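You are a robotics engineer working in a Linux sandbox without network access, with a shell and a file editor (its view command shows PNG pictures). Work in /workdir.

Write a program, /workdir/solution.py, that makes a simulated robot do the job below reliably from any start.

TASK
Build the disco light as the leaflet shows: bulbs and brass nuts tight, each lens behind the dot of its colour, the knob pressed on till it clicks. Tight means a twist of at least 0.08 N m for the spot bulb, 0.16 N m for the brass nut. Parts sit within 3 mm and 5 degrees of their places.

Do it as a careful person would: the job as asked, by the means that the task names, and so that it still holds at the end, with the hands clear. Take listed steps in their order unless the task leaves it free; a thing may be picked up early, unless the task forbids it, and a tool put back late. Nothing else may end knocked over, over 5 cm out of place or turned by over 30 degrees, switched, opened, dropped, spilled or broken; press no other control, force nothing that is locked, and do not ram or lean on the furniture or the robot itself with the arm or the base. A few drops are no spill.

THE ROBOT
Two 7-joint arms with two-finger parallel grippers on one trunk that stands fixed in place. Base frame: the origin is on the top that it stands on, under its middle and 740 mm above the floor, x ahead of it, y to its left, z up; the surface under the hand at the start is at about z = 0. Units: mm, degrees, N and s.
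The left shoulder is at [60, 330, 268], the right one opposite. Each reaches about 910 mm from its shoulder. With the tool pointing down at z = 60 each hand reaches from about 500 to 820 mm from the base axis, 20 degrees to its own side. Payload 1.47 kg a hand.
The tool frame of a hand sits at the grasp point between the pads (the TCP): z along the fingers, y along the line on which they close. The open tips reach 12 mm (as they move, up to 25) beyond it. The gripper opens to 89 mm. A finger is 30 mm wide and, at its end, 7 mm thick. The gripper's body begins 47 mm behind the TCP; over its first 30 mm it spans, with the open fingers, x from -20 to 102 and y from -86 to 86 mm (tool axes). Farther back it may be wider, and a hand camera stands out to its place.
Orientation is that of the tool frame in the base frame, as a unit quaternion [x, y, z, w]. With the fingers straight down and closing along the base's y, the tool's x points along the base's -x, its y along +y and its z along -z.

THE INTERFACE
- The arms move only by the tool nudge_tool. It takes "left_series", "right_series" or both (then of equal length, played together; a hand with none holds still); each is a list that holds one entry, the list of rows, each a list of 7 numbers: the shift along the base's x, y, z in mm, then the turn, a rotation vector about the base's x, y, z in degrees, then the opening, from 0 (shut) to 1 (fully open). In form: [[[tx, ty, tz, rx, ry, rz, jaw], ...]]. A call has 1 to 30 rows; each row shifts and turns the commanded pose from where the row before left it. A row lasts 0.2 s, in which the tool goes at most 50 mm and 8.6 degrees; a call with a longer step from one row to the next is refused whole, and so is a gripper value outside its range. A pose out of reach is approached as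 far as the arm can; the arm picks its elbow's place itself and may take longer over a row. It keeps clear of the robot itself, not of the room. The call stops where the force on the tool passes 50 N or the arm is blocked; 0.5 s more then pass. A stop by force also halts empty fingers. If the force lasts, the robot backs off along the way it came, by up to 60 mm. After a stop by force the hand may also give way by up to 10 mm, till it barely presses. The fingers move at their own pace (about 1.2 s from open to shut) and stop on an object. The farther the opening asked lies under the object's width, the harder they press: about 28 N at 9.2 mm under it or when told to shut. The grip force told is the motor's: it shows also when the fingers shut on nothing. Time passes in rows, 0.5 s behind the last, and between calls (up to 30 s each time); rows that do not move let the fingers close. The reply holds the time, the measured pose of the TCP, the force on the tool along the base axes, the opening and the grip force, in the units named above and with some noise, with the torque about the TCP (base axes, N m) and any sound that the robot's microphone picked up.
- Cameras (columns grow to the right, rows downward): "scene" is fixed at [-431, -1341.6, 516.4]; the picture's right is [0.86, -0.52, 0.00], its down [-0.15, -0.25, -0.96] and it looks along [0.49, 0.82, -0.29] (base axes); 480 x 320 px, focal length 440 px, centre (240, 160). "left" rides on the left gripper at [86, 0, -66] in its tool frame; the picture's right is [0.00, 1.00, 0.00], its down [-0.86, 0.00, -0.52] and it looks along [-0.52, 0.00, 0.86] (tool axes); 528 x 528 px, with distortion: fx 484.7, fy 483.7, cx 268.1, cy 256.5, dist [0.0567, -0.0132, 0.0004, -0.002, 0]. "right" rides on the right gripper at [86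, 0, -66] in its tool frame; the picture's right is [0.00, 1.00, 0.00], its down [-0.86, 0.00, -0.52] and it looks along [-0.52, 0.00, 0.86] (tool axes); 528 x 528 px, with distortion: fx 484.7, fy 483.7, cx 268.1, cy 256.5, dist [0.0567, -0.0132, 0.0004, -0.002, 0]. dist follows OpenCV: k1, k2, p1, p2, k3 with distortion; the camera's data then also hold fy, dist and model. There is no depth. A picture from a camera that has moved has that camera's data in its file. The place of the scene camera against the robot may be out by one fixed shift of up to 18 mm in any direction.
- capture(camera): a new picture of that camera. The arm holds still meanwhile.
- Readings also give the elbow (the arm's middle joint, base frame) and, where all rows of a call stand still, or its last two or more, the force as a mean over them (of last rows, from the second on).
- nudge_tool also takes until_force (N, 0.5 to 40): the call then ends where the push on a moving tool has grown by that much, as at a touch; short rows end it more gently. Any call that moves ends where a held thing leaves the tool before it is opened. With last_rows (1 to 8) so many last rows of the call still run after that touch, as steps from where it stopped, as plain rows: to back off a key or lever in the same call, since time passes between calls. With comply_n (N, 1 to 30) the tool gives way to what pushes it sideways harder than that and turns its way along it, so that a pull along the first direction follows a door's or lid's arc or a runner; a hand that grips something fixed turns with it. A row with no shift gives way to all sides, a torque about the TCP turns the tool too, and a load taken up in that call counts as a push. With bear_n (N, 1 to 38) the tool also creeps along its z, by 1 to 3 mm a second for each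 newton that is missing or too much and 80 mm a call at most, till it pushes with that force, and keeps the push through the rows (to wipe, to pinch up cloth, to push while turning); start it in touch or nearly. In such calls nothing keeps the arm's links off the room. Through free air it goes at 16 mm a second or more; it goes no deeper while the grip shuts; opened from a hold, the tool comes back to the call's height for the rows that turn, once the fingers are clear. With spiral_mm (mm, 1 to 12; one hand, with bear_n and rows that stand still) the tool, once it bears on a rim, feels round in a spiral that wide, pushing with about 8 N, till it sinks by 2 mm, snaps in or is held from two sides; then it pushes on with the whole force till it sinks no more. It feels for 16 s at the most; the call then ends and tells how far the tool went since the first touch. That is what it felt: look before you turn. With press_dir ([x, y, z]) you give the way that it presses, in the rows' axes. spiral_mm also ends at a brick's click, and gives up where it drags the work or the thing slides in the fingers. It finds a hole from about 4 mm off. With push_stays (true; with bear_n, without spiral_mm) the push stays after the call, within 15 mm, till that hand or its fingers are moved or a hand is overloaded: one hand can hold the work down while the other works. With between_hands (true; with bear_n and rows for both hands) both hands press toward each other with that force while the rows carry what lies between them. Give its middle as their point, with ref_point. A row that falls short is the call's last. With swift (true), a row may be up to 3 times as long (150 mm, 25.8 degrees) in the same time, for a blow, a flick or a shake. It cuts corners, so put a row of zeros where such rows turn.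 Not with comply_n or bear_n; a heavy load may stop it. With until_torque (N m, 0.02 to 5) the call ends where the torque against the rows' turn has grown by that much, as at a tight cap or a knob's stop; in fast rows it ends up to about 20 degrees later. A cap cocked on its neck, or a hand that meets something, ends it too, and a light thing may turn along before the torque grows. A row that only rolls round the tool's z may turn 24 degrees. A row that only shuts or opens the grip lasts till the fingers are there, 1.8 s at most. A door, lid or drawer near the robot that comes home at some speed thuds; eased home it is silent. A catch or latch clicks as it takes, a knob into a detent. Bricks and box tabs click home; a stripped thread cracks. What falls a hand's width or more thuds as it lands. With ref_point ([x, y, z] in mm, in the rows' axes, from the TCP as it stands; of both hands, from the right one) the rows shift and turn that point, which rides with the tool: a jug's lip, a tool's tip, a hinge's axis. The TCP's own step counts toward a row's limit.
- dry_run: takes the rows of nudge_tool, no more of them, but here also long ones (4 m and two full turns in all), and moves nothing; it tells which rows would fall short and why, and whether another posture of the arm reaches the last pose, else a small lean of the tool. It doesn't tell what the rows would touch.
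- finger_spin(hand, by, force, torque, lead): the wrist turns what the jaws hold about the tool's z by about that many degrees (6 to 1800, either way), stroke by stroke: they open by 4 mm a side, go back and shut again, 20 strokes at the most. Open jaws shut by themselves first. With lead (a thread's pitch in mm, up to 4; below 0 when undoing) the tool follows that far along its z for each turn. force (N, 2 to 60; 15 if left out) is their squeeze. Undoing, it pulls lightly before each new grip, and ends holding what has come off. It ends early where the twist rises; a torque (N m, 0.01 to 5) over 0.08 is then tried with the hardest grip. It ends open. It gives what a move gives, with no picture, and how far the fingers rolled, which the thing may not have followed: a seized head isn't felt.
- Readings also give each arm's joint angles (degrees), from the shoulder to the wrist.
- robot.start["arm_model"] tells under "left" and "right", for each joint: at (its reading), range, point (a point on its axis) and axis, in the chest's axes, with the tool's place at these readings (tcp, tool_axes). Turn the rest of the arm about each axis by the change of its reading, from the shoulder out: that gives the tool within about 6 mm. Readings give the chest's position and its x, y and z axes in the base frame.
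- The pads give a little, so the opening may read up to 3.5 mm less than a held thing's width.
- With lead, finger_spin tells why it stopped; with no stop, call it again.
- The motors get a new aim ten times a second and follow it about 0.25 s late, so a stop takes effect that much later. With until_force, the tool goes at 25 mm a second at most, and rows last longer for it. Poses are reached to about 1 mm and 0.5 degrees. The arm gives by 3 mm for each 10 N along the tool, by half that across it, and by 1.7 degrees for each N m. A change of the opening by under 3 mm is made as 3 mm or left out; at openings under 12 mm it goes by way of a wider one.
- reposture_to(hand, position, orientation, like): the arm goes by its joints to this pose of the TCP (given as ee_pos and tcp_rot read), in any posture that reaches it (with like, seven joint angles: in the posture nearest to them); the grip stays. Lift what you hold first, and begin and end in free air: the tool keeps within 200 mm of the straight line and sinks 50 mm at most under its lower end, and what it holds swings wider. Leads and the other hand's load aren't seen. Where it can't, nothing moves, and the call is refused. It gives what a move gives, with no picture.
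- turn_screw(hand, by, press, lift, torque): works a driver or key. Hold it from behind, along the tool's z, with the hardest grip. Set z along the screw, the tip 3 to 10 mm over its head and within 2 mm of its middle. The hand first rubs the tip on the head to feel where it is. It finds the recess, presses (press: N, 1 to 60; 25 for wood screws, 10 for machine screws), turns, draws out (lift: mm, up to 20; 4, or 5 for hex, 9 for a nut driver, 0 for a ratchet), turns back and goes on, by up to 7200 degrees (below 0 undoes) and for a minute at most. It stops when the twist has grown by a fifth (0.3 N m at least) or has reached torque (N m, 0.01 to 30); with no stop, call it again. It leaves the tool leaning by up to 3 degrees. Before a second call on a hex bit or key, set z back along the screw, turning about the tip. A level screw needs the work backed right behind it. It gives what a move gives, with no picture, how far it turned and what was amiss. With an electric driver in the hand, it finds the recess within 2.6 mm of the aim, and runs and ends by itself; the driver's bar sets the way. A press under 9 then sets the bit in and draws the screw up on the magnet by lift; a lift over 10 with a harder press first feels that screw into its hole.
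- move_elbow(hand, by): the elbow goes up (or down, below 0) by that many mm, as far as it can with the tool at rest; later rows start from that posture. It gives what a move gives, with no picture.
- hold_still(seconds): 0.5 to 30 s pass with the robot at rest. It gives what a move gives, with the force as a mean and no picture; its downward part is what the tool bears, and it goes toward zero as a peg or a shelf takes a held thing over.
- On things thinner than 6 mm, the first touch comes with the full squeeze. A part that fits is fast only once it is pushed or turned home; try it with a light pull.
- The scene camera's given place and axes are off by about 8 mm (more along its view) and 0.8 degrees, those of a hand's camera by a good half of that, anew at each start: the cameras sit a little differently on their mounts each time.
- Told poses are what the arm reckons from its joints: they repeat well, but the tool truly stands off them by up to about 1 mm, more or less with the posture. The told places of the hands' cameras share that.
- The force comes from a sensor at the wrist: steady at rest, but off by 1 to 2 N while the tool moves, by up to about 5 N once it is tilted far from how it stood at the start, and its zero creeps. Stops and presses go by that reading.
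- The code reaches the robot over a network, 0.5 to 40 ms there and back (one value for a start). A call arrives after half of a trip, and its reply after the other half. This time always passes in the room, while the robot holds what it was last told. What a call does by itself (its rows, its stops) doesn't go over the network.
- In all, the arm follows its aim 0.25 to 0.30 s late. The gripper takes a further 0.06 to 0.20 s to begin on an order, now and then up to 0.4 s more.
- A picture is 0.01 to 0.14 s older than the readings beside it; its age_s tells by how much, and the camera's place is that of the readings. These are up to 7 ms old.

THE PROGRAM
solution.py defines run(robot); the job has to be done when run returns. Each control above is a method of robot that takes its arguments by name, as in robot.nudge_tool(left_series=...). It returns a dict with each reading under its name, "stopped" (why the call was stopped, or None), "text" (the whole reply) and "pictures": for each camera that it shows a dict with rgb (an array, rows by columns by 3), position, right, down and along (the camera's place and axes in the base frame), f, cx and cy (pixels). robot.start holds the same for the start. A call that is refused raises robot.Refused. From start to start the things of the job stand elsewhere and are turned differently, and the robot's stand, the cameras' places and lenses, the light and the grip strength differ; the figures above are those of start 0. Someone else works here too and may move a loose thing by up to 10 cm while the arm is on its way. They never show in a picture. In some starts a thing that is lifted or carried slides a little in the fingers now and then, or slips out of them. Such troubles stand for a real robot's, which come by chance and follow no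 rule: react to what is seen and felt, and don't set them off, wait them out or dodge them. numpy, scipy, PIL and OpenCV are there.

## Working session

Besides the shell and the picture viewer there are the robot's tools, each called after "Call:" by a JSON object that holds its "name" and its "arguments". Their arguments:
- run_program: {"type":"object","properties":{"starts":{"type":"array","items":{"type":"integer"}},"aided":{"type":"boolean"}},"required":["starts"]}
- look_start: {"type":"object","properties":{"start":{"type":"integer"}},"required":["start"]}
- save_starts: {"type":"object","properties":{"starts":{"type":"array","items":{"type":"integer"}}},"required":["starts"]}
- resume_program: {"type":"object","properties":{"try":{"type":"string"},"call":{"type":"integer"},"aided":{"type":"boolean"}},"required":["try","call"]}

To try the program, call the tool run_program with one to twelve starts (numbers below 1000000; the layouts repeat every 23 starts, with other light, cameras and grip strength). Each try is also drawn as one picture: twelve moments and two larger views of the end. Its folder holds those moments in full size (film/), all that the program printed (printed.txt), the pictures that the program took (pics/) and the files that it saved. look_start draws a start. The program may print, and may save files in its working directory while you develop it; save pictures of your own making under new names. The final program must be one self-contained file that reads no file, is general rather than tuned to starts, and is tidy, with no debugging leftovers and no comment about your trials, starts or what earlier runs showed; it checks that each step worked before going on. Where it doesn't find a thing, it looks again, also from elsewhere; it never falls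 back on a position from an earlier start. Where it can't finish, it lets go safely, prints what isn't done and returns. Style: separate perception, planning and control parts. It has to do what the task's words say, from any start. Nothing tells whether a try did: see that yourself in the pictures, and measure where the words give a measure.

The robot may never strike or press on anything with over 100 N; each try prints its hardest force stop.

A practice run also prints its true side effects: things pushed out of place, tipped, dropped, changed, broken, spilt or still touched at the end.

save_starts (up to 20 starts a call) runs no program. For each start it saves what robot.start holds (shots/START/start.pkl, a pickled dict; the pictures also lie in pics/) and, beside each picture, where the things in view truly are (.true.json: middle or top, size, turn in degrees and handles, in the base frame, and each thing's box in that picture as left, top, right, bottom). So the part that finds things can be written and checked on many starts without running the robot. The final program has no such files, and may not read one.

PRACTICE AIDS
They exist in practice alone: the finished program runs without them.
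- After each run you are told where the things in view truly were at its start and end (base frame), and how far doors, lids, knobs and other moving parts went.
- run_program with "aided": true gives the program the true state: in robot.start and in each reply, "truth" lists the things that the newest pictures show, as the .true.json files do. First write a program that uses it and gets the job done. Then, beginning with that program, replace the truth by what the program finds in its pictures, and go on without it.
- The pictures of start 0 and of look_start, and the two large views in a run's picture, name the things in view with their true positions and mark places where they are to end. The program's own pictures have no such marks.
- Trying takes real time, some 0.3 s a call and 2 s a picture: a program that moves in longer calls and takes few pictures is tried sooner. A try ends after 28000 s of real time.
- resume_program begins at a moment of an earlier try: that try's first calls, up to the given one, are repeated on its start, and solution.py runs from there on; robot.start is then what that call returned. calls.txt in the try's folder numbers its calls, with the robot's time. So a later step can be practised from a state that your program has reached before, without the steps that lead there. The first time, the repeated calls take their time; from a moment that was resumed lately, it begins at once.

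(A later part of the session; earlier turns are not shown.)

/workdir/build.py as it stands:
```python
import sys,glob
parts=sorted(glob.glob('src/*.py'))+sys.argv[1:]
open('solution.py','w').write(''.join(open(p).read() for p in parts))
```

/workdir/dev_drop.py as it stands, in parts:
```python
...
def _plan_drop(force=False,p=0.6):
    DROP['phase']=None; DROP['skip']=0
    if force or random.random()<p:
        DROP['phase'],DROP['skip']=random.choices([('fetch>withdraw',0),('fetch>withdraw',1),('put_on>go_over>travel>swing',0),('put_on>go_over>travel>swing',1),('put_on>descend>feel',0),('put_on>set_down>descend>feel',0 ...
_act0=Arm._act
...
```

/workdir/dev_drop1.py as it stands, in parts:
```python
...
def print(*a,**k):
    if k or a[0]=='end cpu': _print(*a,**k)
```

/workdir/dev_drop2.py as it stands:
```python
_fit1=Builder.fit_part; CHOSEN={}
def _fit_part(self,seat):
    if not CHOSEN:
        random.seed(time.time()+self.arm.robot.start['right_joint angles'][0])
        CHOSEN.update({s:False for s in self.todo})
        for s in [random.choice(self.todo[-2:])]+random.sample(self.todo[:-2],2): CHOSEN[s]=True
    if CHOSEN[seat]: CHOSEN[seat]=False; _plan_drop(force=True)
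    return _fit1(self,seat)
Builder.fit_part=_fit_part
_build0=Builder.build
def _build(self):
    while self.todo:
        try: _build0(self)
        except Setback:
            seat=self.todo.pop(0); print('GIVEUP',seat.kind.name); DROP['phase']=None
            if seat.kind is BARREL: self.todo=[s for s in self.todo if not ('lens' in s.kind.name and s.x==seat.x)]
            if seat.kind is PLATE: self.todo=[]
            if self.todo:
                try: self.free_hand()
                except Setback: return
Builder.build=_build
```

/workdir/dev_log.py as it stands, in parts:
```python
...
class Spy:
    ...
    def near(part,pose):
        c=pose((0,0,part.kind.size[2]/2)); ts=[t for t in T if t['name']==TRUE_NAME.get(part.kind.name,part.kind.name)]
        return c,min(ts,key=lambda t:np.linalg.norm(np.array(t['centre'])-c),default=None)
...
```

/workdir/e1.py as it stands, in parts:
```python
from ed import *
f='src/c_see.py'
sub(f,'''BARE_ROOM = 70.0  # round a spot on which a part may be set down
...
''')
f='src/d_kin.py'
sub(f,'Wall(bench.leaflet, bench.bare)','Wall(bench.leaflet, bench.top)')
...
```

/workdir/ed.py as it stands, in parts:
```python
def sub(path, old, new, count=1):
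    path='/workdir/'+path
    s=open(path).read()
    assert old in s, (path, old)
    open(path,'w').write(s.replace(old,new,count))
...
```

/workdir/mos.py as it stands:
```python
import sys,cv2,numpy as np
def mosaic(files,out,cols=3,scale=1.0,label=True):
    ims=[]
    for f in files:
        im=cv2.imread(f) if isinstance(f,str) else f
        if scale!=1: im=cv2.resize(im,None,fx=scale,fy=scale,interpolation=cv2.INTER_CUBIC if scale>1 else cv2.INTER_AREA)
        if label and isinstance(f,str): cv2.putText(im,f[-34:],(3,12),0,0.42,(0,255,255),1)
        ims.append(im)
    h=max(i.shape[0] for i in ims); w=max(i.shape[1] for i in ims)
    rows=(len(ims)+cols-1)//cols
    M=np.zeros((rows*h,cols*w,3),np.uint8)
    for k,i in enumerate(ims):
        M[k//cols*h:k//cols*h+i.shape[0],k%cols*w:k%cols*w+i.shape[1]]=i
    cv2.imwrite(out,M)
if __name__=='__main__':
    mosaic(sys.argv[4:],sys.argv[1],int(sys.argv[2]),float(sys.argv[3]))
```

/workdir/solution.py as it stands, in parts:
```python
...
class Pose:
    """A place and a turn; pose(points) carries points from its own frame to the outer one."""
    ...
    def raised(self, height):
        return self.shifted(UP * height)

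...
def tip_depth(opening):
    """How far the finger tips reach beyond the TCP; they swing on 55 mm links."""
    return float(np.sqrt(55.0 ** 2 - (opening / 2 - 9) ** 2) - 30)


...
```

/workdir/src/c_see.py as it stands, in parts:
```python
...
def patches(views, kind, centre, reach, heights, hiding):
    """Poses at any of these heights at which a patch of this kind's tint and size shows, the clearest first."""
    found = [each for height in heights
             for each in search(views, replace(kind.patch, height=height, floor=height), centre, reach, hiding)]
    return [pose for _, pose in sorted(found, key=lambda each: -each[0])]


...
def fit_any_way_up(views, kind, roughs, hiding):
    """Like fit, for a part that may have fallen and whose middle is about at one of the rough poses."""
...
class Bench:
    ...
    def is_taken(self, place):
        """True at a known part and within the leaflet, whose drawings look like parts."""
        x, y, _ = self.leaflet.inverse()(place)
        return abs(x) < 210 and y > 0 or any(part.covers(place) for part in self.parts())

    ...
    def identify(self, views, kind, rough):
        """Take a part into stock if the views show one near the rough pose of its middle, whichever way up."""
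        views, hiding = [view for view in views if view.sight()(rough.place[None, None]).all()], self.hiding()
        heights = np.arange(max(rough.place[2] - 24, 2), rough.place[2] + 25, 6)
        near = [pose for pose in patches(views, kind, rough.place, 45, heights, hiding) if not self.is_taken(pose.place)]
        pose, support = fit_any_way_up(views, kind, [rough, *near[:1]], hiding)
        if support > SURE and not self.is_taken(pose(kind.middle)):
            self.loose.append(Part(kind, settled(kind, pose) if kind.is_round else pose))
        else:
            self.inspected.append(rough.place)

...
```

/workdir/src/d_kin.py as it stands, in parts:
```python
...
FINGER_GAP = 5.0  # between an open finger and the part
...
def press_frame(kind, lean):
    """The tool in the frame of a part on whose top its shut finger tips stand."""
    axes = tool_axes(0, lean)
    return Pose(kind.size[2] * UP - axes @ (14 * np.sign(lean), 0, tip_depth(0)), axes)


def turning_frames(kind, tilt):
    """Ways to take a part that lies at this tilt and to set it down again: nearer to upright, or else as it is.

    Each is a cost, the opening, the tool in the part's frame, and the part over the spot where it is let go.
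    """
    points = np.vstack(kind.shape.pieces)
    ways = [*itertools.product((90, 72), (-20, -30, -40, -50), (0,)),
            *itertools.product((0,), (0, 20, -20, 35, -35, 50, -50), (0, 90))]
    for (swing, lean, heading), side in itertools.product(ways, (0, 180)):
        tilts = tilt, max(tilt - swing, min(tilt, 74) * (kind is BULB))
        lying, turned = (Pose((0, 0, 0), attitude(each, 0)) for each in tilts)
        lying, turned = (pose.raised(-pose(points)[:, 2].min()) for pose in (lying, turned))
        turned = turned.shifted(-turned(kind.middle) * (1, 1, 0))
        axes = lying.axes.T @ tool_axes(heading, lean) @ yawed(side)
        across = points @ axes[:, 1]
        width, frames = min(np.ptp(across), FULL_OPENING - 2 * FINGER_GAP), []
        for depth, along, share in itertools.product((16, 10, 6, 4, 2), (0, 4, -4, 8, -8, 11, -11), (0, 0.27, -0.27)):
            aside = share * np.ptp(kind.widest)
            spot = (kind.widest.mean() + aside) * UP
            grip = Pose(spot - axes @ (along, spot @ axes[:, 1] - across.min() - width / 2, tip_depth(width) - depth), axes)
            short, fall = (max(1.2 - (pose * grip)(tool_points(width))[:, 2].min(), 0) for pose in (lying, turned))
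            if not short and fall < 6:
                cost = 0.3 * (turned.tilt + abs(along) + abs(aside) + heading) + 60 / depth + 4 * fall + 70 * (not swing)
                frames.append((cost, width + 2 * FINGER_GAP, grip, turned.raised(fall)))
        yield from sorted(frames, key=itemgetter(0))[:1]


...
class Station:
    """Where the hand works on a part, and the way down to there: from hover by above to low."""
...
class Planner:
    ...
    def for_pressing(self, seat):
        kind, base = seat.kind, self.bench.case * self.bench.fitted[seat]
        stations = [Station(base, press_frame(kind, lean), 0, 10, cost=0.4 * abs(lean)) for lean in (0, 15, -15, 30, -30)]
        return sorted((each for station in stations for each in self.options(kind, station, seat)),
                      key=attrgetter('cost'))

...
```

```bash
cd /workdir && cat t6.py; cat t21.py; cat dev.py
```

```text
exec(open('dev.py').read())
# planning check over all layouts, from the true places
import json
NAMES=TRUE
def things(s):
    T={}
    for k in (s,s+23):
        for f in glob.glob(f'shots/{k}/pics/*.true.json'):
            for t in json.load(open(f))['things']: T[t['name'],round(t['centre'][0]/10),round(t['centre'][1]/10)]=t
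    return list(T.values())
def world(s):
    K=kin(s); b=Bench()
    for t in things(s):
        p=Pose([*t['centre'][:2],0],yawed(t['yaw']))
        if 'case' in t['name']: b.case=p
        elif t['name']=='leaflet': b.leaflet=p*Pose([0,-96,0])
        elif t['name'] in NAMES:
            k=NAMES[t['name']]; b.loose.append(Part(k,Pose(p.place+(0,0,k.pattern.floor),p.axes if k is PLATE else yawed(bearing(COLUMN-p.place)))))
    b.bulb_holes=[p.pose.place for p in b.loose if p.kind is BULB]
    return b,K
def lean_of(st): return np.degrees(np.arctan2(st.grip.axes[0,2],-st.grip.axes[2,2]))
if __name__=='__main__':
  for s in map(int,sys.argv[1:]):
    b,K=world(s); out=[]; t0=time.time(); P=Planner(b,K)
    for seat in seats_in_order(LENS_COLOURS):
        if not any(p.kind is seat.kind for p in b.loose): out.append(seat.kind.name[:4]+':?')
        else:
            g=next(P.for_taking(seat),None)
            if not g: out.append(seat.kind.name[:4]+':NONE'); b.loose.remove([p for p in b.loose if p.kind is seat.kind][0])
            else:
                b.loose.remove(g.part); pl=P.for_placing(seat,g.grip)[0]
                out.append(f"{seat.kind.name[:3]}:{g.cost:.0f}+{pl.cost:.0f}"+(f"/{lean_of(g):.0f},{g.spin},{g.grip.place[0]:.0f}" if abs(lean_of(g))>1 else '')+(f"@{g.grip.place[0]:.0f}" if seat.kind is PLATE else ''))
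        b.fitted[seat]=seat.pose(seat.kind.seated)
        if seat.kind.torque and not P.for_screwing(seat): out[-1]+='!NOSPIN'
        if seat.kind is KNOB:
            o=P.for_pressing(seat); out[-1]+=f'(p{o[0].cost:.0f}/{lean_of(o[0]):.0f})' if o else '!NOPRESS'
        b.fitted[seat]=seat.pose(seat.kind.home)
    print(s,' '.join(out),f'{time.time()-t0:.0f}s',flush=True)
exec(open('dev.py').read())
def why(P,station,solids):
    low=station.low
    if low.axes[2,2]>-0.4: return 'flat'
    if abs(low.axes[2,1])>0.35: return 'askew'
    for n,p in (('low',low),('above',station.above),('hover',station.hover)):
        if P.kinematics.posture(p) is None: return 'reach-'+n
    room=clearances(solids,tool_points(station.opening),[low,station.above,station.hover])
    if room.min()<1: i=room.argmin(); return f'hit{i}@{np.round(solids[i].pose.place).astype(int).tolist()}:{room[i]:.0f}'
    return 'ok'
if __name__=='__main__':
  for r,s,name in (('033_start107',107,'knob'),('033_start109',109,'barrel'),('032_start29',29,'knob')):
    V,cam=loadrun(r); V=[v for v in V if v.log['seat'] and v.log['seat'][0]==name]; b=bench_of(V[-1].log); b.top,b.bare=bare_spots(V[-11:] if s>99 else V[:11],15),bare_spots(V[-11:] if s>99 else V[:11],70); P=Planner(b,kin(s))
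    part=b.stock(KINDS[name])[0]
    for g in list(P.for_turning(part))[:3]: print(r,f'{g.cost:.0f}+{g.sequel.cost:.0f} open {g.opening:.0f} dir',g.low.axes[:,2],'tilt',round((g.sequel.low*g.grip.inverse()).tilt),P.kinematics.posture(g.low),g.sequel.base.place)
import glob,pickle,time,sys,json,os
for _f in sorted(glob.glob('/workdir/src/*.py')): exec(compile(open(_f).read(),_f,'exec'))
from mos import mosaic
np.set_printoptions(precision=2,suppress=True,linewidth=190)
KINDS={k.name:k for k in (KNOB,BULB,BARREL,PLATE,NUT,*LENSES.values())}
TRUE={'speed knob':KNOB,'brass nut':NUT,'spot bulb':BULB,'lamp barrel':BARREL,'front plate':PLATE,**{c+' lens':LENSES[c] for c in LENS_COLOURS}}
def PP(p): return None if p is None else Pose(*p)
def bench_of(l):
    b=Bench(); b.case=PP(l['case']); b.leaflet=PP(l['leaflet']); b.loose=[Part(KINDS[n],PP(p)) for n,p in l['loose']]
    b.fitted={Seat(KINDS[n],x,y):PP(p) for n,x,y,p in l['fitted']}; b.bulb_holes=l.get('holes') or [p.pose.place for p in b.loose if p.kind is BULB]
    return b
def loadrun(path,fresh=False):
    """views of a logged run; each has .n .tag .truth .log"""
    path=path if os.path.exists(path) else 'runs/'+path
    log=pickle.load(open(path+'/log.pkl','rb')); cam=Camera(); V=[]
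    files=[f for f in sorted(glob.glob(path+'/pics/*_right.png'),key=lambda f:int(os.path.basename(f).split('_')[0])) if not os.path.basename(f).startswith('000')]
    files=files[len(files)-len(log):]
    for l,f in zip(log,files):
        pic=json.load(open(f[:-3]+'json')); pic['rgb']=cv2.imread(f)[...,::-1]
        v=View(pic,l['p'],l['w'],cam); v.n=l['n']; v.tag=l['tag']; v.truth=l.get('truth') or []; v.log=l; v.file=f; V.append(v)
        v.held=l['held'] and Part(KINDS[l['held'][0]],PP(l['held'][1]))
    if not fresh: cam.mount=PP(log[-1]['mount']); cam.bench_colour=log[-1]['colour']
    if cam.bench_colour is None: cam.learn_colour(V[:11])
    return V,cam
def kin(s):
    st=pickle.load(open(f'shots/{s%23}/start.pkl','rb')); return Kinematics(st['arm_model']['right'],np.array(st['chest position']))
def overlay(v,shape,pose,hiding=(),scale=3,pad=14,size=None,gamma=0.7,text=''):
    e=Edges(v,shape,pose,hiding)
    if len(e.points)<3: return np.zeros((50,50,3),'u1')
    e.match(2.0)
    lo=np.maximum(e.spots.min(0)-pad,0).astype(int); hi=np.minimum(e.spots.max(0)+pad,528).astype(int)
    if size: scale=size/max(hi-lo)
    im=(255*(v.rgb[lo[1]:hi[1],lo[0]:hi[0],::-1]/255)**gamma).astype('u1'); im=cv2.resize(im,None,fx=scale,fy=scale,interpolation=cv2.INTER_CUBIC)
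    ok=(np.abs(e.misses(pose))<1.2)&(e.weight>0)
    for s,o in zip(e.spots,ok): cv2.circle(im,tuple(np.round((s-lo+0.5)*scale-0.5).astype(int).tolist()),1,(255,0,255) if o else (0,255,255),-1)
    cv2.putText(im,text or str(getattr(v,'n','')),(2,12),0,0.45,(255,255,255),1)
    return im
def show(views,out='v/a.png',cols=3,scale=0.8,gamma=0.8):
    ims=[]
    for v in views:
        im=cv2.resize((255*(v.rgb[...,::-1]/255)**gamma).astype('u1'),None,fx=scale,fy=scale,interpolation=cv2.INTER_AREA)
        cv2.putText(im,f"{v.n} {v.tag[-30:]}",(2,12),0,0.42,(0,255,255),1); ims.append(im)
    mosaic(ims,out,cols,1)
def strays(runs):
    """(run, kind, truth, close views, survey views, bench)"""
    import itertools as it
    for r in runs:
        V,cam=loadrun(r); cam.is_calibrated=True
        for key,g in it.groupby(enumerate(V),key=lambda iv:str(iv[1].log.get('stray'))):
            g=list(g)
            if key!='None':
                i=g[0][0]
                while V[i-1].log.get('stray'): i-=1
                t=g[0][1].log['stray']; yield r,TRUE[t['name']],t,[v for _,v in g],V[i-11:i],bench_of(g[0][1].log)
def crop(v,c,half,size=170):
    p=v.project(np.array(c,float)); h=half*v.focal[0]/np.linalg.norm(v.eye.place-c)
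    M=np.array([[size/2/h,0,size/2-p[0]*size/2/h],[0,size/2/h,size/2-p[1]*size/2/h]])
    return cv2.warpAffine((255*(v.rgb[...,::-1]/255)**0.8).astype('u1'),M,(size,size),flags=cv2.INTER_CUBIC)
R31=sorted(os.path.basename(r) for r in glob.glob('/workdir/runs/031_*'))
```

```bash
cd /workdir && cat > e2.py <<'EOF'
from ed import *
sub('src/c_see.py','''        near = [pose for pose in patches(views, kind, rough.place, 45, heights, hiding) if not self.is_taken(pose.place)]
        pose, support = fit_any_way_up(views, kind, [rough, *near[:1]], hiding)
''','''        near = patches(views, kind, rough.place, 45, heights, hiding)
        clearest = [pose for pose in near if not self.is_taken(pose.place)][:1]
        pose, support = fit_any_way_up(views, kind, [rough, *clearest], hiding)
''')
sub('src/d_kin.py','''            grip = Pose(spot - axes @ (along, spot @ axes[:, 1] - across.min() - width / 2, tip_depth(width) - depth), axes)
''','''            off_middle = spot @ axes[:, 1] - across.min() - width / 2
            grip = Pose(spot - axes @ (along, off_middle, tip_depth(width) - depth), axes)
''')
sub('src/d_kin.py','''                cost = 0.3 * (turned.tilt + abs(along) + abs(aside) + heading) + 60 / depth + 4 * fall + 70 * (not swing)
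                frames.append((cost, width + 2 * FINGER_GAP, grip, turned.raised(fall)))
''','''                cost = 0.3 * (turned.tilt + abs(along) + abs(aside) + heading) + 60 / depth + 4 * fall
                frames.append((cost + 70 * (not swing), width + 2 * FINGER_GAP, grip, turned.raised(fall)))
''')
sub('src/d_kin.py','''        stations = [Station(base, press_frame(kind, lean), 0, 10, cost=0.4 * abs(lean)) for lean in (0, 15, -15, 30, -30)]
''','''        stations = [Station(base, press_frame(kind, lean), 0, 10, cost=0.4 * abs(lean))
                    for lean in (0, 15, -15, 30, -30)]
''')
sub('dev_drop.py',"('fetch>withdraw',0),('fetch>withdraw',1)","('fetch>leave>withdraw',0),('fetch>leave>withdraw',1)")
EOF
python3 e2.py && python3 build.py && awk 'length>120{print FILENAME": "FNR": "length}' src/*.py
cat > unused.py <<'EOF'
import ast,re,collections
s=open('/workdir/solution.py').read(); t=ast.parse(s)
defs=set()
for n in ast.walk(t):
    if isinstance(n,(ast.FunctionDef,ast.ClassDef)): defs.add(n.name)
    elif isinstance(n,ast.alias): defs.add((n.asname or n.name))
    elif isinstance(n,ast.Name) and isinstance(n.ctx,ast.Store): defs.add(n.id)
    elif isinstance(n,ast.Attribute) and isinstance(n.ctx,ast.Store): defs.add(n.attr)
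    elif isinstance(n,ast.arg): defs.add(n.arg)
used={n.id for n in ast.walk(t) if isinstance(n,ast.Name) and isinstance(n.ctx,ast.Load)}|{n.attr for n in ast.walk(t) if isinstance(n,ast.Attribute) and isinstance(n.ctx,ast.Load)}
print(sorted(d for d in defs-used if not d.startswith('__')))
import builtins
names={n.id for n in ast.walk(t) if isinstance(n,ast.Name) and isinstance(n.ctx,ast.Load)}
print('undefined',sorted(n for n in names-defs-set(dir(builtins))-{h.name for h in ast.walk(t) if isinstance(h,ast.ExceptHandler)}))
# per function unused locals
for f in ast.walk(t):
    if isinstance(f,ast.FunctionDef):
        st={n.id for n in ast.walk(f) if isinstance(n,ast.Name) and isinstance(n.ctx,ast.Store)}|{a.arg for a in f.args.args}
        ld={n.id for n in ast.walk(f) if isinstance(n,ast.Name) and isinstance(n.ctx,ast.Load)}
        u=st-ld-{'_','self'}
        if u: print(f.name,u)
EOF
python3 unused.py
```

```text
['_', 'is_ready', 'run']
undefined []
```

```bash
cd /workdir && cp -r src src_ctx8a && python3 build.py dev_log.py dev_drop.py dev_drop2.py && python3 -c "import solution" && echo ok
```

```text
ok
```

Call:
{"name": "run_program", "arguments": {"starts": [115,116,117,118,119,120,121,122], "aided": true}}

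```text
start 115: the program ran to its end; ended at 4265 s after 1726 calls; force stops 0; side effects: none; picture: runs/034_start115/film.png
truly, at the start (base frame, mm): disco light case middle [256.0, -249.0, 73.0], turned -87.0 degrees; lamp barrel middle [375.0, -472.0, 38.0], turned -12.0 degrees; red lens middle [169.0, -585.0, 14.0], turned -22.0 degrees; lamp barrel middle [471.0, -552.0, 38.0], turned 29.0 degrees; green lens middle [275.0, -475.0, 14.0], turned 1.0 degrees; lamp barrel middle [371.0, -630.0, 38.0], turned 21.0 degrees; blue lens middle [283.0, -555.0, 14.0], turned -1.0 degrees; front plate middle [234.0, 118.0, 16.0], turned -78.0 degrees; spot bulb middle [112.0, 4.0, 38.0], turned 5.0 degrees; spot bulb middle [118.0, -56.0, 38.0], turned 5.0 degrees; spot bulb middle [123.0, -115.0, 38.0], turned 5.0 degrees; brass nut middle [168.0, -454.0, 8.0], turned -29.0 degrees; brass nut middle [159.0, -513.0, 8.0], turned -34.0 degrees; speed knob middle [139.0, -398.0, 10.0], turned 12.0 degrees; leaflet middle [527.0, -147.0, 133.0], turned -85.0 degrees; plate rest middle [234.0, 118.0, 7.0], turned -78.0 degrees
truly, at the end (base frame, mm): disco light case middle [256.0, -249.0, 73.0], turned -87.0 degrees; lamp barrel middle [281.0, -323.0, 88.0], turned -19.0 degrees; red lens middle [272.0, -173.0, 132.0], turned 93.0 degrees; lamp barrel middle [277.0, -248.0, 88.0], turned 106.0 degrees; green lens middle [277.0, -248.0, 132.0], turned 60.0 degrees; lamp barrel middle [272.0, -173.0, 88.0], turned 113.0 degrees; blue lens middle [287.0, -635.0, 14.0], turned -48.0 degrees; front plate middle [275.0, -249.0, 131.0], turned -87.0 degrees; spot bulb middle [281.0, -323.0, 82.0], turned -108.0 degrees; brass nut middle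 [284.0, -383.0, 141.0], turned -85.0 degrees; brass nut middle [268.0, -113.0, 141.0], turned 14.0 degrees; speed knob middle [217.0, -289.0, 62.0], turned 71.0 degrees
 832 off [ 0.2  0.3 -0.4] tilt 180 vs 176
   inspect blue lens [ 412. -433.   24.] 6 views: z 13 tilt 177 (180) off 1.1
SB the blue lens cannot be stood up 854
   HELD 892 off [-0.9  1.1 -0.4] tilt 180 vs 177
   inspect blue lens [ 410. -528.   23.] 6 views: z 13 tilt 176 (180) off 1.1
   HELD 926 off [-0.5 -0.   0.7] tilt 180 vs 176
   inspect blue lens [ 408. -535.   27.] 6 views: z 13 tilt 177 (180) off 1.0
   HELD 962 off [ 2.   0.1 -0.5] tilt 180 vs 177
SB the robot refused a move: it found no way the 965
   inspect blue lens [ 413. -528.   24.] 6 views: nothing
SB the blue lens is not to be seen 992
   inspect blue lens [ 426. -488.   14.] 6 views: z 13 tilt 177 (180) off 1.0
   HELD 1043 off [ 0.1 -0.3 -0.8] tilt 180 vs 177
   inspect blue lens [ 359. -576.   23.] 6 views: z 13 tilt 177 (180) off 0.5
   HELD 1081 off [-0.3 -0.1 -0.8] tilt 180 vs 176
   inspect blue lens [ 359. -580.   26.] 6 views: z 13 tilt 177 (180) off 0.8
   HELD 1118 off [0.6 0.6 0.6] tilt 180 vs 177
SB the robot refused a move: it found no way the 1121
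   inspect blue lens [ 361. -577.   25.] 6 views: z 13 tilt 177 (180) off 0.8
   HELD 1159 off [ 0.9 -0.7 -0.9] tilt 180 vs 177
   inspect blue lens [ 360. -578.   24.] 6 views: nothing
SB the blue lens is not to be seen 1183
   inspect blue lens [ 384. -536.   14.] 6 views: z 13 tilt 176 (180) off 0.6
   HELD 1234 off [-0.1 -0.2 -0.3] tilt 180 vs 176
   inspect blue lens [ 323. -614.   26.] 6 views: z 13 tilt 177 (180) off 1.2
   HELD 1265 off [-1.7 -0.2 -0.5] tilt 180 vs 177
   inspect blue lens [ 326. -612.   27.] 6 views: z 13 tilt 177 (180) off 0.8
   HELD 1298 off [ 0.2 -0.  -0.2] tilt 180 vs 177
   inspect blue lens [ 324. -615.   25.] 6 views: z 13 tilt 177 (180) off 1.0
   HELD 1330 off [-0.8 -0.4 -0.2] tilt 180 vs 177
SB the robot refused a move: it found no way the 1333
   inspect blue lens [ 323. -614.   25.] 6 views: z 13 tilt 177 (180) off 0.9
   HELD 1370 off [ 0.4  0.3 -0.7] tilt 180 vs 177
   inspect blue lens [ 322. -614.   25.] 6 views: z 13 tilt 177 (180) off 1.1
   HELD 1406 off [ 0.3 -0.5 -1.2] tilt 180 vs 177
SB the robot refused a move: it found no way the 1409
   inspect blue lens [ 324. -613.   24.] 6 views: z 14 tilt 177 (180) off 0.6
SB the blue lens cannot be stood up 1435
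GIVEUP blue lens
DROP nut 1560
SB the nut slipped out of the fingers 1561
   ASTRAY brass nut [202.0, -517.0, 8.0] tilt 0 by 71 call 1565
   inspect nut [ 202. -517.    8.] 6 views: z 8 tilt 0 (0) off 0.6
end cpu 1562 pictures 448

start 116: the program ran to its end; ended at 1941 s after 816 calls; force stops 0; side effects: none; picture: runs/034_start116/film.png
truly, at the start (base frame, mm): disco light case middle [322.0, -253.0, 73.0], turned -82.0 degrees; lamp barrel middle [358.0, -474.0, 38.0], turned -1.0 degrees; red lens middle [287.0, -665.0, 14.0], turned 18.0 degrees; lamp barrel middle [357.0, -548.0, 38.0], turned 0.0 degrees; green lens middle [275.0, -465.0, 14.0], turned 0.0 degrees; lamp barrel middle [409.0, -624.0, 38.0], turned -16.0 degrees; blue lens middle [216.0, -560.0, 14.0], turned 6.0 degrees; front plate middle [406.0, 106.0, 16.0], turned -117.0 degrees; spot bulb middle [118.0, 84.0, 38.0], turned 12.0 degrees; spot bulb middle [130.0, 25.0, 38.0], turned 12.0 degrees; spot bulb middle [143.0, -34.0, 38.0], turned 12.0 degrees; brass nut middle [94.0, -418.0, 8.0], turned 10.0 degrees; brass nut middle [144.0, -559.0, 8.0], turned 0.0 degrees; speed knob middle [214.0, -487.0, 10.0], turned 4.0 degrees; plate rest middle [406.0, 106.0, 7.0], turned -117.0 degrees; leaflet middle [543.0, -295.0, 133.0], turned -87.0 degrees
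truly, at the end (base frame, mm): disco light case middle [322.0, -254.0, 73.0], turned -82.0 degrees; lamp barrel middle [342.0, -251.0, 88.0], turned -10.0 degrees; red lens middle [332.0, -177.0, 132.0], turned 87.0 degrees; lamp barrel middle [332.0, -177.0, 88.0], turned 137.0 degrees; green lens middle [342.0, -251.0, 132.0], turned 55.0 degrees; lamp barrel middle [352.0, -325.0, 88.0], turned 2.0 degrees; blue lens middle [353.0, -326.0, 132.0], turned 69.0 degrees; front plate middle [342.0, -251.0, 131.0], turned 98.0 degrees; brass nut middle [360.0, -385.0, 141.0], turned 27.0 degrees; speed knob middle [285.0, -297.0, 62.0], turned 43.0 degrees
DROP barrel 246
SB the barrel slipped out of the fingers 247
   ASTRAY lamp barrel [335.0, -467.0, 38.0] tilt 0 by 24 call 251
   ASTRAY red lens [284.0, -670.0, 14.0] tilt 0 by 7 call 251
   ASTRAY lamp barrel [336.0, -605.0, 26.0] tilt 90 by 134 call 251
   inspect barrel [ 336. -466.   38.] 6 views: z 38 tilt 0 (0) off 0.8
   inspect barrel [ 336. -604.   26.] 6 views: z 26 tilt 90 (90) off 1.0
   inspect red lens [ 284. -669.   14.] 6 views: z 14 tilt 0 (0) off 0.8
   ASTRAY red lens [231.0, -629.0, 14.0] tilt 0 by 67 call 350
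   inspect barrel [ 166. -669.   38.] 6 views: z 38 tilt 0 (0) off 1.2
SB the red lens is not where it was 455
   inspect red lens [ 232. -628.   14.] 6 views: z 14 tilt 0 (0) off 1.3
DROP red lens 507
SB the red lens slipped out of the fingers 508
   inspect red lens [ 216. -643.   14.] 6 views: z 14 tilt 0 (0) off 0.6
DROP nut 678
SB the nut slipped out of the fingers 679
   inspect nut [ 122. -550.    8.] 6 views: z 12 tilt 90 (90) off 0.5
   inspect nut [ 219. -664.   10.] 6 views: z 8 tilt 0 (0) off 0.6
end cpu 509 pictures 204

start 117: the program ran to its end; ended at 1926 s after 816 calls; force stops 0; side effects: none; picture: runs/034_start117/film.png
truly, at the start (base frame, mm): disco light case middle [324.0, -247.0, 73.0], turned -88.0 degrees; lamp barrel middle [454.0, -453.0, 38.0], turned -20.0 degrees; red lens middle [272.0, -653.0, 14.0], turned 20.0 degrees; lamp barrel middle [462.0, -558.0, 38.0], turned 15.0 degrees; green lens middle [309.0, -449.0, 14.0], turned 7.0 degrees; lamp barrel middle [387.0, -640.0, 38.0], turned 7.0 degrees; blue lens middle [336.0, -530.0, 14.0], turned 14.0 degrees; front plate middle [286.0, 125.0, 16.0], turned -82.0 degrees; spot bulb middle [132.0, 38.0, 38.0], turned -8.0 degrees; spot bulb middle [124.0, -21.0, 38.0], turned -8.0 degrees; spot bulb middle [115.0, -80.0, 38.0], turned -8.0 degrees; brass nut middle [126.0, -412.0, 8.0], turned 7.0 degrees; brass nut middle [177.0, -615.0, 8.0], turned -30.0 degrees; speed knob middle [244.0, -457.0, 10.0], turned 11.0 degrees; leaflet middle [581.0, -133.0, 133.0], turned -80.0 degrees; plate rest middle [286.0, 125.0, 7.0], turned -82.0 degrees
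truly, at the end (base frame, mm): disco light case middle [322.0, -247.0, 73.0], turned -88.0 degrees; lamp barrel middle [342.0, -246.0, 88.0], turned 44.0 degrees; red lens middle [339.0, -172.0, 132.0], turned 93.0 degrees; lamp barrel middle [340.0, -171.0, 88.0], turned 92.0 degrees; green lens middle [342.0, -246.0, 132.0], turned 80.0 degrees; lamp barrel middle [345.0, -321.0, 88.0], turned -31.0 degrees; blue lens middle [345.0, -322.0, 132.0], turned 52.0 degrees; front plate middle [342.0, -246.0, 131.0], turned -88.0 degrees; brass nut middle [346.0, -381.0, 141.0], turned 15.0 degrees; brass nut middle [337.0, -111.0, 141.0], turned -11.0 degrees; speed knob middle [281.0, -286.0, 62.0], turned 60.0 degrees
DROP bulb 97
SB the bulb slipped out of the fingers 98
   ASTRAY spot bulb [192.0, 8.0, 15.0] tilt 74 by 78 call 103
   inspect bulb [202.   0.  20.] 6 views: z 15 tilt 74 (74) off 0.5
   hold bulb 248 None
   hold bulb 251 [ 3.3  0.5 -6.2]
   ASTRAY lamp barrel [443.0, -691.0, 38.0] tilt 0 by 77 call 284
SB the barrel is not where it was 284
   inspect barrel [ 442. -692.   38.] 6 views: z 38 tilt 0 (0) off 0.8
DROP barrel 341
SB the barrel slipped out of the fingers 342
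DROP nut 604
SB the nut slipped out of the fingers 605
   inspect nut [ 393. -414.    8.] 6 views: z 8 tilt 179 (180) off 0.6
   inspect nut [ 409. -529.   15.] 6 views: z 12 tilt 89 (90) off 0.4
   inspect nut [ 415. -523.   10.] 6 views: z 8 tilt 0 (0) off 0.4
! 761 _build>screw_down>screw it turns too hard, or the strokes slip, at about 0.21 N m 
SB the nut does not show in its place 774
end cpu 425 pictures 193

start 118: the program ran to its end; ended at 1966 s after 929 calls; force stops 0; side effects: none; picture: runs/034_start118/film.png
truly, at the start (base frame, mm): disco light case middle [335.0, -248.0, 73.0], turned -81.0 degrees; lamp barrel middle [373.0, -465.0, 38.0], turned 17.0 degrees; red lens middle [300.0, -618.0, 14.0], turned -3.0 degrees; lamp barrel middle [426.0, -569.0, 38.0], turned 1.0 degrees; green lens middle [184.0, -345.0, 14.0], turned 15.0 degrees; lamp barrel middle [377.0, -645.0, 38.0], turned -20.0 degrees; blue lens middle [280.0, -510.0, 14.0], turned 3.0 degrees; front plate middle [374.0, 116.0, 16.0], turned -82.0 degrees; spot bulb middle [157.0, 53.0, 38.0], turned 17.0 degrees; brass nut middle [112.0, -447.0, 8.0], turned -31.0 degrees; brass nut middle [126.0, -512.0, 8.0], turned 22.0 degrees; speed knob middle [241.0, -450.0, 10.0], turned 20.0 degrees; leaflet middle [569.0, -179.0, 133.0], turned -94.0 degrees; plate rest middle [374.0, 116.0, 7.0], turned -82.0 degrees
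truly, at the end (base frame, mm): disco light case middle [335.0, -248.0, 73.0], turned -81.0 degrees; lamp barrel middle [343.0, -171.0, 88.0], turned 95.0 degrees; red lens middle [344.0, -171.0, 132.0], turned 71.0 degrees; lamp barrel middle [368.0, -319.0, 88.0], turned 4.0 degrees; green lens middle [356.0, -245.0, 132.0], turned 61.0 degrees; lamp barrel middle [356.0, -245.0, 88.0], turned 79.0 degrees; blue lens middle [369.0, -319.0, 132.0], turned 51.0 degrees; front plate middle [356.0, -246.0, 131.0], turned -81.0 degrees; brass nut middle [282.0, -395.0, 12.0], turned 96.0 degrees; brass nut middle [333.0, -112.0, 141.0], turned 6.0 degrees; speed knob middle [274.0, -370.0, 10.0], turned -10.0 degrees
DROP knob 59
SB the knob slipped out of the fingers 60
   inspect knob [ 276. -388.   10.] 6 views: z 10 tilt 177 (180) off 0.6
SB the hand cannot get there 104
SB the hand cannot get there 134
SB the hand cannot get there 162
SB the hand cannot get there 194
SB the hand cannot get there 222
GIVEUP knob
DROP bulb 266
SB the bulb slipped out of the fingers 267
   ASTRAY spot bulb [157.0, 52.0, 38.0] tilt 0 by 59 call 275
   inspect bulb [157.  53.  49.] 6 views: z 38 tilt 0 (0) off 0.4
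   ASTRAY lamp barrel [466.0, -498.0, 38.0] tilt 0 by 81 call 460
SB the barrel is not where it was 460
   inspect barrel [ 466. -497.   38.] 6 views: z 38 tilt 0 (0) off 0.6
   hold barrel 524 [ 0.  -1.7 -0. ]
DROP nut 767
SB the nut slipped out of the fingers 768
   ASTRAY speed knob [274.0, -370.0, 10.0] tilt 180 by 20 call 771
   inspect nut [ 274. -368.    8.] 6 views: z 10 tilt 0 (90) off 26.0
SB the hand cannot get there 811
   ASTRAY brass nut [282.0, -395.0, 12.0] tilt 90 by 26 call 815
SB the hand cannot get there 840
SB the hand cannot get there 869
SB the hand cannot get there 899
SB the hand cannot get there 928
GIVEUP nut
end cpu 622 pictures 262

start 119: the program ran to its end; ended at 1137 s after 590 calls; force stops 0; side effects: none; picture: runs/034_start119/film.png
truly, at the start (base frame, mm): disco light case middle [256.0, -251.0, 73.0], turned -80.0 degrees; lamp barrel middle [359.0, -476.0, 38.0], turned 5.0 degrees; red lens middle [149.0, -600.0, 14.0], turned 8.0 degrees; lamp barrel middle [361.0, -552.0, 38.0], turned 8.0 degrees; green lens middle [274.0, -465.0, 14.0], turned 2.0 degrees; lamp barrel middle [403.0, -635.0, 38.0], turned 3.0 degrees; blue lens middle [278.0, -597.0, 14.0], turned 17.0 degrees; front plate middle [448.0, 100.0, 16.0], turned -112.0 degrees; spot bulb middle [186.0, 119.0, 38.0], turned -4.0 degrees; spot bulb middle [182.0, 59.0, 38.0], turned -4.0 degrees; spot bulb middle [178.0, -1.0, 38.0], turned -4.0 degrees; brass nut middle [155.0, -514.0, 8.0], turned -29.0 degrees; brass nut middle [79.0, -538.0, 8.0], turned 18.0 degrees; speed knob middle [214.0, -465.0, 10.0], turned 15.0 degrees; plate rest middle [448.0, 100.0, 7.0], turned -112.0 degrees; leaflet middle [567.0, -344.0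, 133.0], turned -91.0 degrees
truly, at the end (base frame, mm): disco light case middle [256.0, -251.0, 73.0], turned -80.0 degrees; lamp barrel middle [264.0, -174.0, 88.0], turned 85.0 degrees; red lens middle [264.0, -174.0, 132.0], turned 134.0 degrees; lamp barrel middle [276.0, -248.0, 88.0], turned 114.0 degrees; green lens middle [277.0, -248.0, 132.0], turned 44.0 degrees; lamp barrel middle [289.0, -322.0, 88.0], turned 24.0 degrees; blue lens middle [289.0, -322.0, 132.0], turned 62.0 degrees; front plate middle [359.0, -174.0, 2.0], turned -75.0 degrees; brass nut middle [155.0, -514.0, 8.0], turned -29.0 degrees; brass nut middle [79.0, -538.0, 8.0], turned 18.0 degrees; speed knob middle [221.0, -295.0, 62.0], turned 66.0 degrees
DROP bulb 137
SB the bulb slipped out of the fingers 138
   inspect bulb [178.  -1.  49.] 6 views: z 39 tilt 0 (0) off 0.7
DROP front plate 442
SB the front plate slipped out of the fingers 443
   inspect front plate [ 358. -174.    2.] 17 views: z 2 tilt 0 (0) off 0.9
SB the front plate is out of reach 486
SB the front plate is out of reach 514
SB the front plate is out of reach 538
SB the front plate is out of reach 561
SB the front plate is out of reach 589
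GIVEUP front plate
end cpu 269 pictures 162

start 120: the program ran to its end; ended at 2962 s after 1243 calls; force stops 0; side effects: none; picture: runs/034_start120/film.png
truly, at the start (base frame, mm): disco light case middle [317.0, -252.0, 73.0], turned -79.0 degrees; lamp barrel middle [401.0, -469.0, 38.0], turned -6.0 degrees; red lens middle [234.0, -669.0, 14.0], turned 33.0 degrees; lamp barrel middle [372.0, -552.0, 38.0], turned 16.0 degrees; green lens middle [162.0, -375.0, 14.0], turned 26.0 degrees; lamp barrel middle [462.0, -641.0, 38.0], turned 9.0 degrees; blue lens middle [286.0, -499.0, 14.0], turned 11.0 degrees; front plate middle [437.0, 100.0, 16.0], turned -84.0 degrees; spot bulb middle [122.0, 92.0, 38.0], turned 16.0 degrees; spot bulb middle [138.0, 34.0, 38.0], turned 16.0 degrees; spot bulb middle [154.0, -24.0, 38.0], turned 16.0 degrees; brass nut middle [169.0, -512.0, 8.0], turned 34.0 degrees; brass nut middle [179.0, -576.0, 8.0], turned 2.0 degrees; speed knob middle [199.0, -454.0, 10.0], turned 20.0 degrees; bulb block middle [138.0, 34.0, 13.0], turned -74.0 degrees; plate rest middle [437.0, 100.0, 7.0], turned -84.0 degrees
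truly, at the end (base frame, mm): disco light case middle [314.0, -252.0, 73.0], turned -78.0 degrees; lamp barrel middle [334.0, -248.0, 88.0], turned 73.0 degrees; red lens middle [318.0, -175.0, 132.0], turned 123.0 degrees; lamp barrel middle [350.0, -321.0, 88.0], turned 34.0 degrees; green lens middle [335.0, -248.0, 132.0], turned 76.0 degrees; lamp barrel middle [318.0, -175.0, 88.0], turned -117.0 degrees; blue lens middle [350.0, -321.0, 132.0], turned -177.0 degrees; front plate middle [334.0, -247.0, 131.0], turned -78.0 degrees; speed knob middle [248.0, -370.0, 11.0], turned -167.0 degrees
 off 1.1
SB the hand cannot get there 101
SB the hand cannot get there 130
SB the hand cannot get there 158
SB the hand cannot get there 186
SB the hand cannot get there 215
GIVEUP knob
SB the barrel slipped out of the fingers 392
   ASTRAY lamp barrel [447.0, -552.0, 26.0] tilt 90 by 76 call 396
   inspect barrel [ 448. -550.   26.] 6 views: z 26 tilt 90 (90) off 0.5
   inspect barrel [ 362. -658.   47.] 6 views: nothing
SB the barrel is not to be seen 516
   inspect barrel [ 358. -641.   38.] 6 views: z 38 tilt 0 (0) off 0.4
DROP blue lens 595
SB the blue lens slipped out of the fingers 596
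   inspect blue lens [ 322. -441.   14.] 6 views: z 14 tilt 0 (0) off 0.8
DROP nut 750
SB the nut slipped out of the fingers 751
   inspect nut [ 702. -648.    8.] 12 views: z 14 tilt 95 (0) off 483.8
   CASE off [-3.37 -0.07] call 844
SB the nut does not show in its place 844
   CASE off [-3.37 -0.07] call 850
   CASE off [-3.37 -0.07] call 852
   CASE off [-3.37 -0.07] call 854
   CASE off [-3.37 -0.07] call 857
   CASE off [-3.37 -0.07] call 859
   CASE off [-3.37 -0.07] call 861
   CASE off [-3.37 -0.07] call 864
   CASE off [-3.37 -0.07] call 867
   CASE off [-3.37 -0.07] call 870
   CASE off [-3.37 -0.07] call 873
   CASE off [-3.37 -0.07] call 876
   inspect nut [ 294. -310.  138.] 6 views: nothing
   inspect nut [424. 208.   8.] 6 views: nothing
   inspect nut [454. 214.   8.] 6 views: nothing
   inspect nut [428. 178.   8.] 6 views: nothing
SB the nut is not to be seen 934
   inspect nut [622. 236.   8.] 13 views: nothing
   inspect nut [ 702. -646.    8.] 12 views: z 11 tilt 90 (0) off 463.9
SB the hand cannot get there 973
   inspect nut [ 702. -648.    8.] 12 views: z 20 tilt 109 (0) off 485.8
SB the hand cannot get there 1003
   inspect nut [ 702. -648.    8.] 12 views: nothing
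   inspect nut [ 302. -394.  138.] 6 views: nothing
   inspect nut [448.  -4.   8.] 6 views: nothing
   inspect nut [436. 108.   8.] 6 views: nothing
SB the nut is not to be seen 1071
   inspect nut [396. 208.   8.] 6 views: nothing
   inspect nut [ 260. -268.  138.] 6 views: nothing
   inspect nut [420. -12.   8.] 6 views: nothing
   inspect nut [476.  -6.   8.] 6 views: nothing
SB the nut is not to be seen 1155
   inspect nut [436.  88.   8.] 6 views: nothing
   inspect nut [ 306. -374.  138.] 6 views: nothing
   inspect nut [ 294. -308.  138.] 6 views: nothing
   inspect nut [456. 214.   8.] 6 views: nothing
SB the nut is not to be seen 1238
GIVEUP nut
end cpu 1141 pictures 401

start 121: the program ran to its end; ended at 1957 s after 837 calls; force stops 0; side effects: none; picture: runs/034_start121/film.png
truly, at the start (base frame, mm): disco light case middle [291.0, -254.0, 73.0], turned -83.0 degrees; lamp barrel middle [427.0, -450.0, 38.0], turned 11.0 degrees; red lens middle [250.0, -650.0, 14.0], turned 2.0 degrees; lamp barrel middle [391.0, -542.0, 38.0], turned -24.0 degrees; green lens middle [275.0, -472.0, 14.0], turned -4.0 degrees; lamp barrel middle [421.0, -627.0, 38.0], turned -16.0 degrees; blue lens middle [249.0, -572.0, 14.0], turned -1.0 degrees; front plate middle [397.0, 90.0, 16.0], turned -111.0 degrees; spot bulb middle [220.0, 92.0, 38.0], turned -20.0 degrees; spot bulb middle [199.0, 36.0, 38.0], turned -20.0 degrees; spot bulb middle [178.0, -20.0, 38.0], turned -20.0 degrees; brass nut middle [130.0, -435.0, 8.0], turned 15.0 degrees; brass nut middle [138.0, -530.0, 8.0], turned -18.0 degrees; speed knob middle [174.0, -364.0, 10.0], turned -19.0 degrees; bulb block middle [199.0, 36.0, 13.0], turned -110.0 degrees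; plate rest middle [397.0, 90.0, 7.0], turned -111.0 degrees
truly, at the end (base frame, mm): disco light case middle [290.0, -254.0, 73.0], turned -84.0 degrees; lamp barrel middle [319.0, -326.0, 88.0], turned 6.0 degrees; red lens middle [302.0, -177.0, 132.0], turned 112.0 degrees; lamp barrel middle [311.0, -252.0, 88.0], turned 60.0 degrees; green lens middle [310.0, -251.0, 132.0], turned 35.0 degrees; lamp barrel middle [303.0, -177.0, 88.0], turned 78.0 degrees; blue lens middle [319.0, -326.0, 132.0], turned 58.0 degrees; front plate middle [311.0, -253.0, 131.0], turned -84.0 degrees; brass nut middle [325.0, -386.0, 141.0], turned 45.0 degrees; brass nut middle [295.0, -117.0, 141.0], turned -104.0 degrees; speed knob middle [253.0, -296.0, 62.0], turned 137.0 degrees
DROP knob 60
SB the knob slipped out of the fingers 61
   inspect knob [ 282. -288.   60.] 6 views: z 60 tilt 94 (92) off 1.0
   inspect bulb [218.  96.  49.] 6 views: z 38 tilt 0 (0) off 1.5
SB the arm was stopped on its way 141
SB the hand was stopped on its way 142
   inspect knob [ 125. -708.   10.] 6 views: z 9 tilt 0 (0) off 1.0
   HELD 192 off [-0.3  0.5 -2.3] tilt 0 vs 0
   hold knob 199 [-3.1  0.6  2.3]
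   HELD 202 off [-2.4  0.4  1.8] tilt 4 vs 0
DROP bulb 228
SB the bulb slipped out of the fingers 229
   ASTRAY spot bulb [220.0, 91.0, 38.0] tilt 0 by 57 call 236
   inspect bulb [219.  93.  49.] 6 views: z 38 tilt 0 (0) off 1.7
DROP nut 673
SB the nut slipped out of the fingers 674
   inspect nut [ 170. -418.    8.] 4 views: z 7 tilt 178 (180) off 1.4
   inspect nut [ 411. -478.   13.] 6 views: z 11 tilt 89 (90) off 0.8
   inspect nut [ 413. -476.    9.] 6 views: z 7 tilt 0 (0) off 1.0
end cpu 481 pictures 199

start 122: the program ran to its end; ended at 1693 s after 816 calls; force stops 0; side effects: none; picture: runs/034_start122/film.png
truly, at the start (base frame, mm): disco light case middle [303.0, -187.0, 73.0], turned -55.0 degrees; lamp barrel middle [520.0, -282.0, 38.0], turned 15.0 degrees; red lens middle [598.0, -427.0, 14.0], turned 15.0 degrees; lamp barrel middle [608.0, -315.0, 38.0], turned 24.0 degrees; green lens middle [450.0, -345.0, 14.0], turned 51.0 degrees; lamp barrel middle [695.0, -385.0, 38.0], turned 40.0 degrees; blue lens middle [423.0, -435.0, 14.0], turned 26.0 degrees; front plate middle [62.0, 84.0, 16.0], turned -47.0 degrees; spot bulb middle [-3.0, -142.0, 38.0], turned 62.0 degrees; spot bulb middle [50.0, -170.0, 38.0], turned 62.0 degrees; spot bulb middle [103.0, -199.0, 38.0], turned 62.0 degrees; brass nut middle [285.0, -431.0, 8.0], turned 32.0 degrees; brass nut middle [521.0, -492.0, 8.0], turned 48.0 degrees; speed knob middle [377.0, -389.0, 10.0], turned 9.0 degrees; leaflet middle [506.0, -23.0, 133.0], turned -48.0 degrees
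truly, at the end (base frame, mm): disco light case middle [303.0, -186.0, 73.0], turned -55.0 degrees; lamp barrel middle [276.0, -113.0, 88.0], turned 89.0 degrees; red lens middle [276.0, -113.0, 132.0], turned 75.0 degrees; lamp barrel middle [320.0, -175.0, 88.0], turned 13.0 degrees; green lens middle [320.0, -175.0, 132.0], turned 88.0 degrees; lamp barrel middle [363.0, -236.0, 88.0], turned 59.0 degrees; blue lens middle [363.0, -236.0, 132.0], turned 60.0 degrees; front plate middle [80.0, 65.0, 16.0], turned -45.0 degrees; brass nut middle [285.0, -431.0, 8.0], turned 32.0 degrees; brass nut middle [521.0, -492.0, 8.0], turned 48.0 degrees; speed knob middle [290.0, -241.0, 62.0], turned 41.0 degrees; filter packet middle [205.0, 460.0, 15.0], turned -40.0 degrees
   HELD 187 off [ 2.2 -0.2  2.3] tilt 1 vs 0
   hold bulb 187 [ 0.  -2.5  0. ]
DROP barrel 232
SB the barrel slipped out of the fingers 233
DROP blue lens 333
SB the blue lens slipped out of the fingers 334
   inspect blue lens [ 360. -236.  144.] 6 views: nothing
   inspect blue lens [-162. -252.   14.] 6 views: nothing
SB the blue lens is not to be seen 391
   inspect blue lens [ 366. -234.  144.] 6 views: nothing
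SB the blue lens is not to be seen 433
   inspect blue lens [ 366. -234.  144.] 6 views: nothing
SB the blue lens is not to be seen 474
   inspect blue lens [ 366. -234.  144.] 6 views: nothing
SB the blue lens is not to be seen 515
   inspect blue lens [ 366. -236.  144.] 6 views: nothing
SB the blue lens is not to be seen 557
GIVEUP blue lens
SB the front plate slipped out of the fingers 656
   inspect front plate [80. 65. 16.] 17 views: z 16 tilt 0 (0) off 0.3
SB the front plate is out of reach 704
SB the front plate is out of reach 733
SB the front plate is out of reach 761
SB the front plate is out of reach 789
SB the front plate is out of reach 814
GIVEUP front plate
end cpu 608 pictures 251
```

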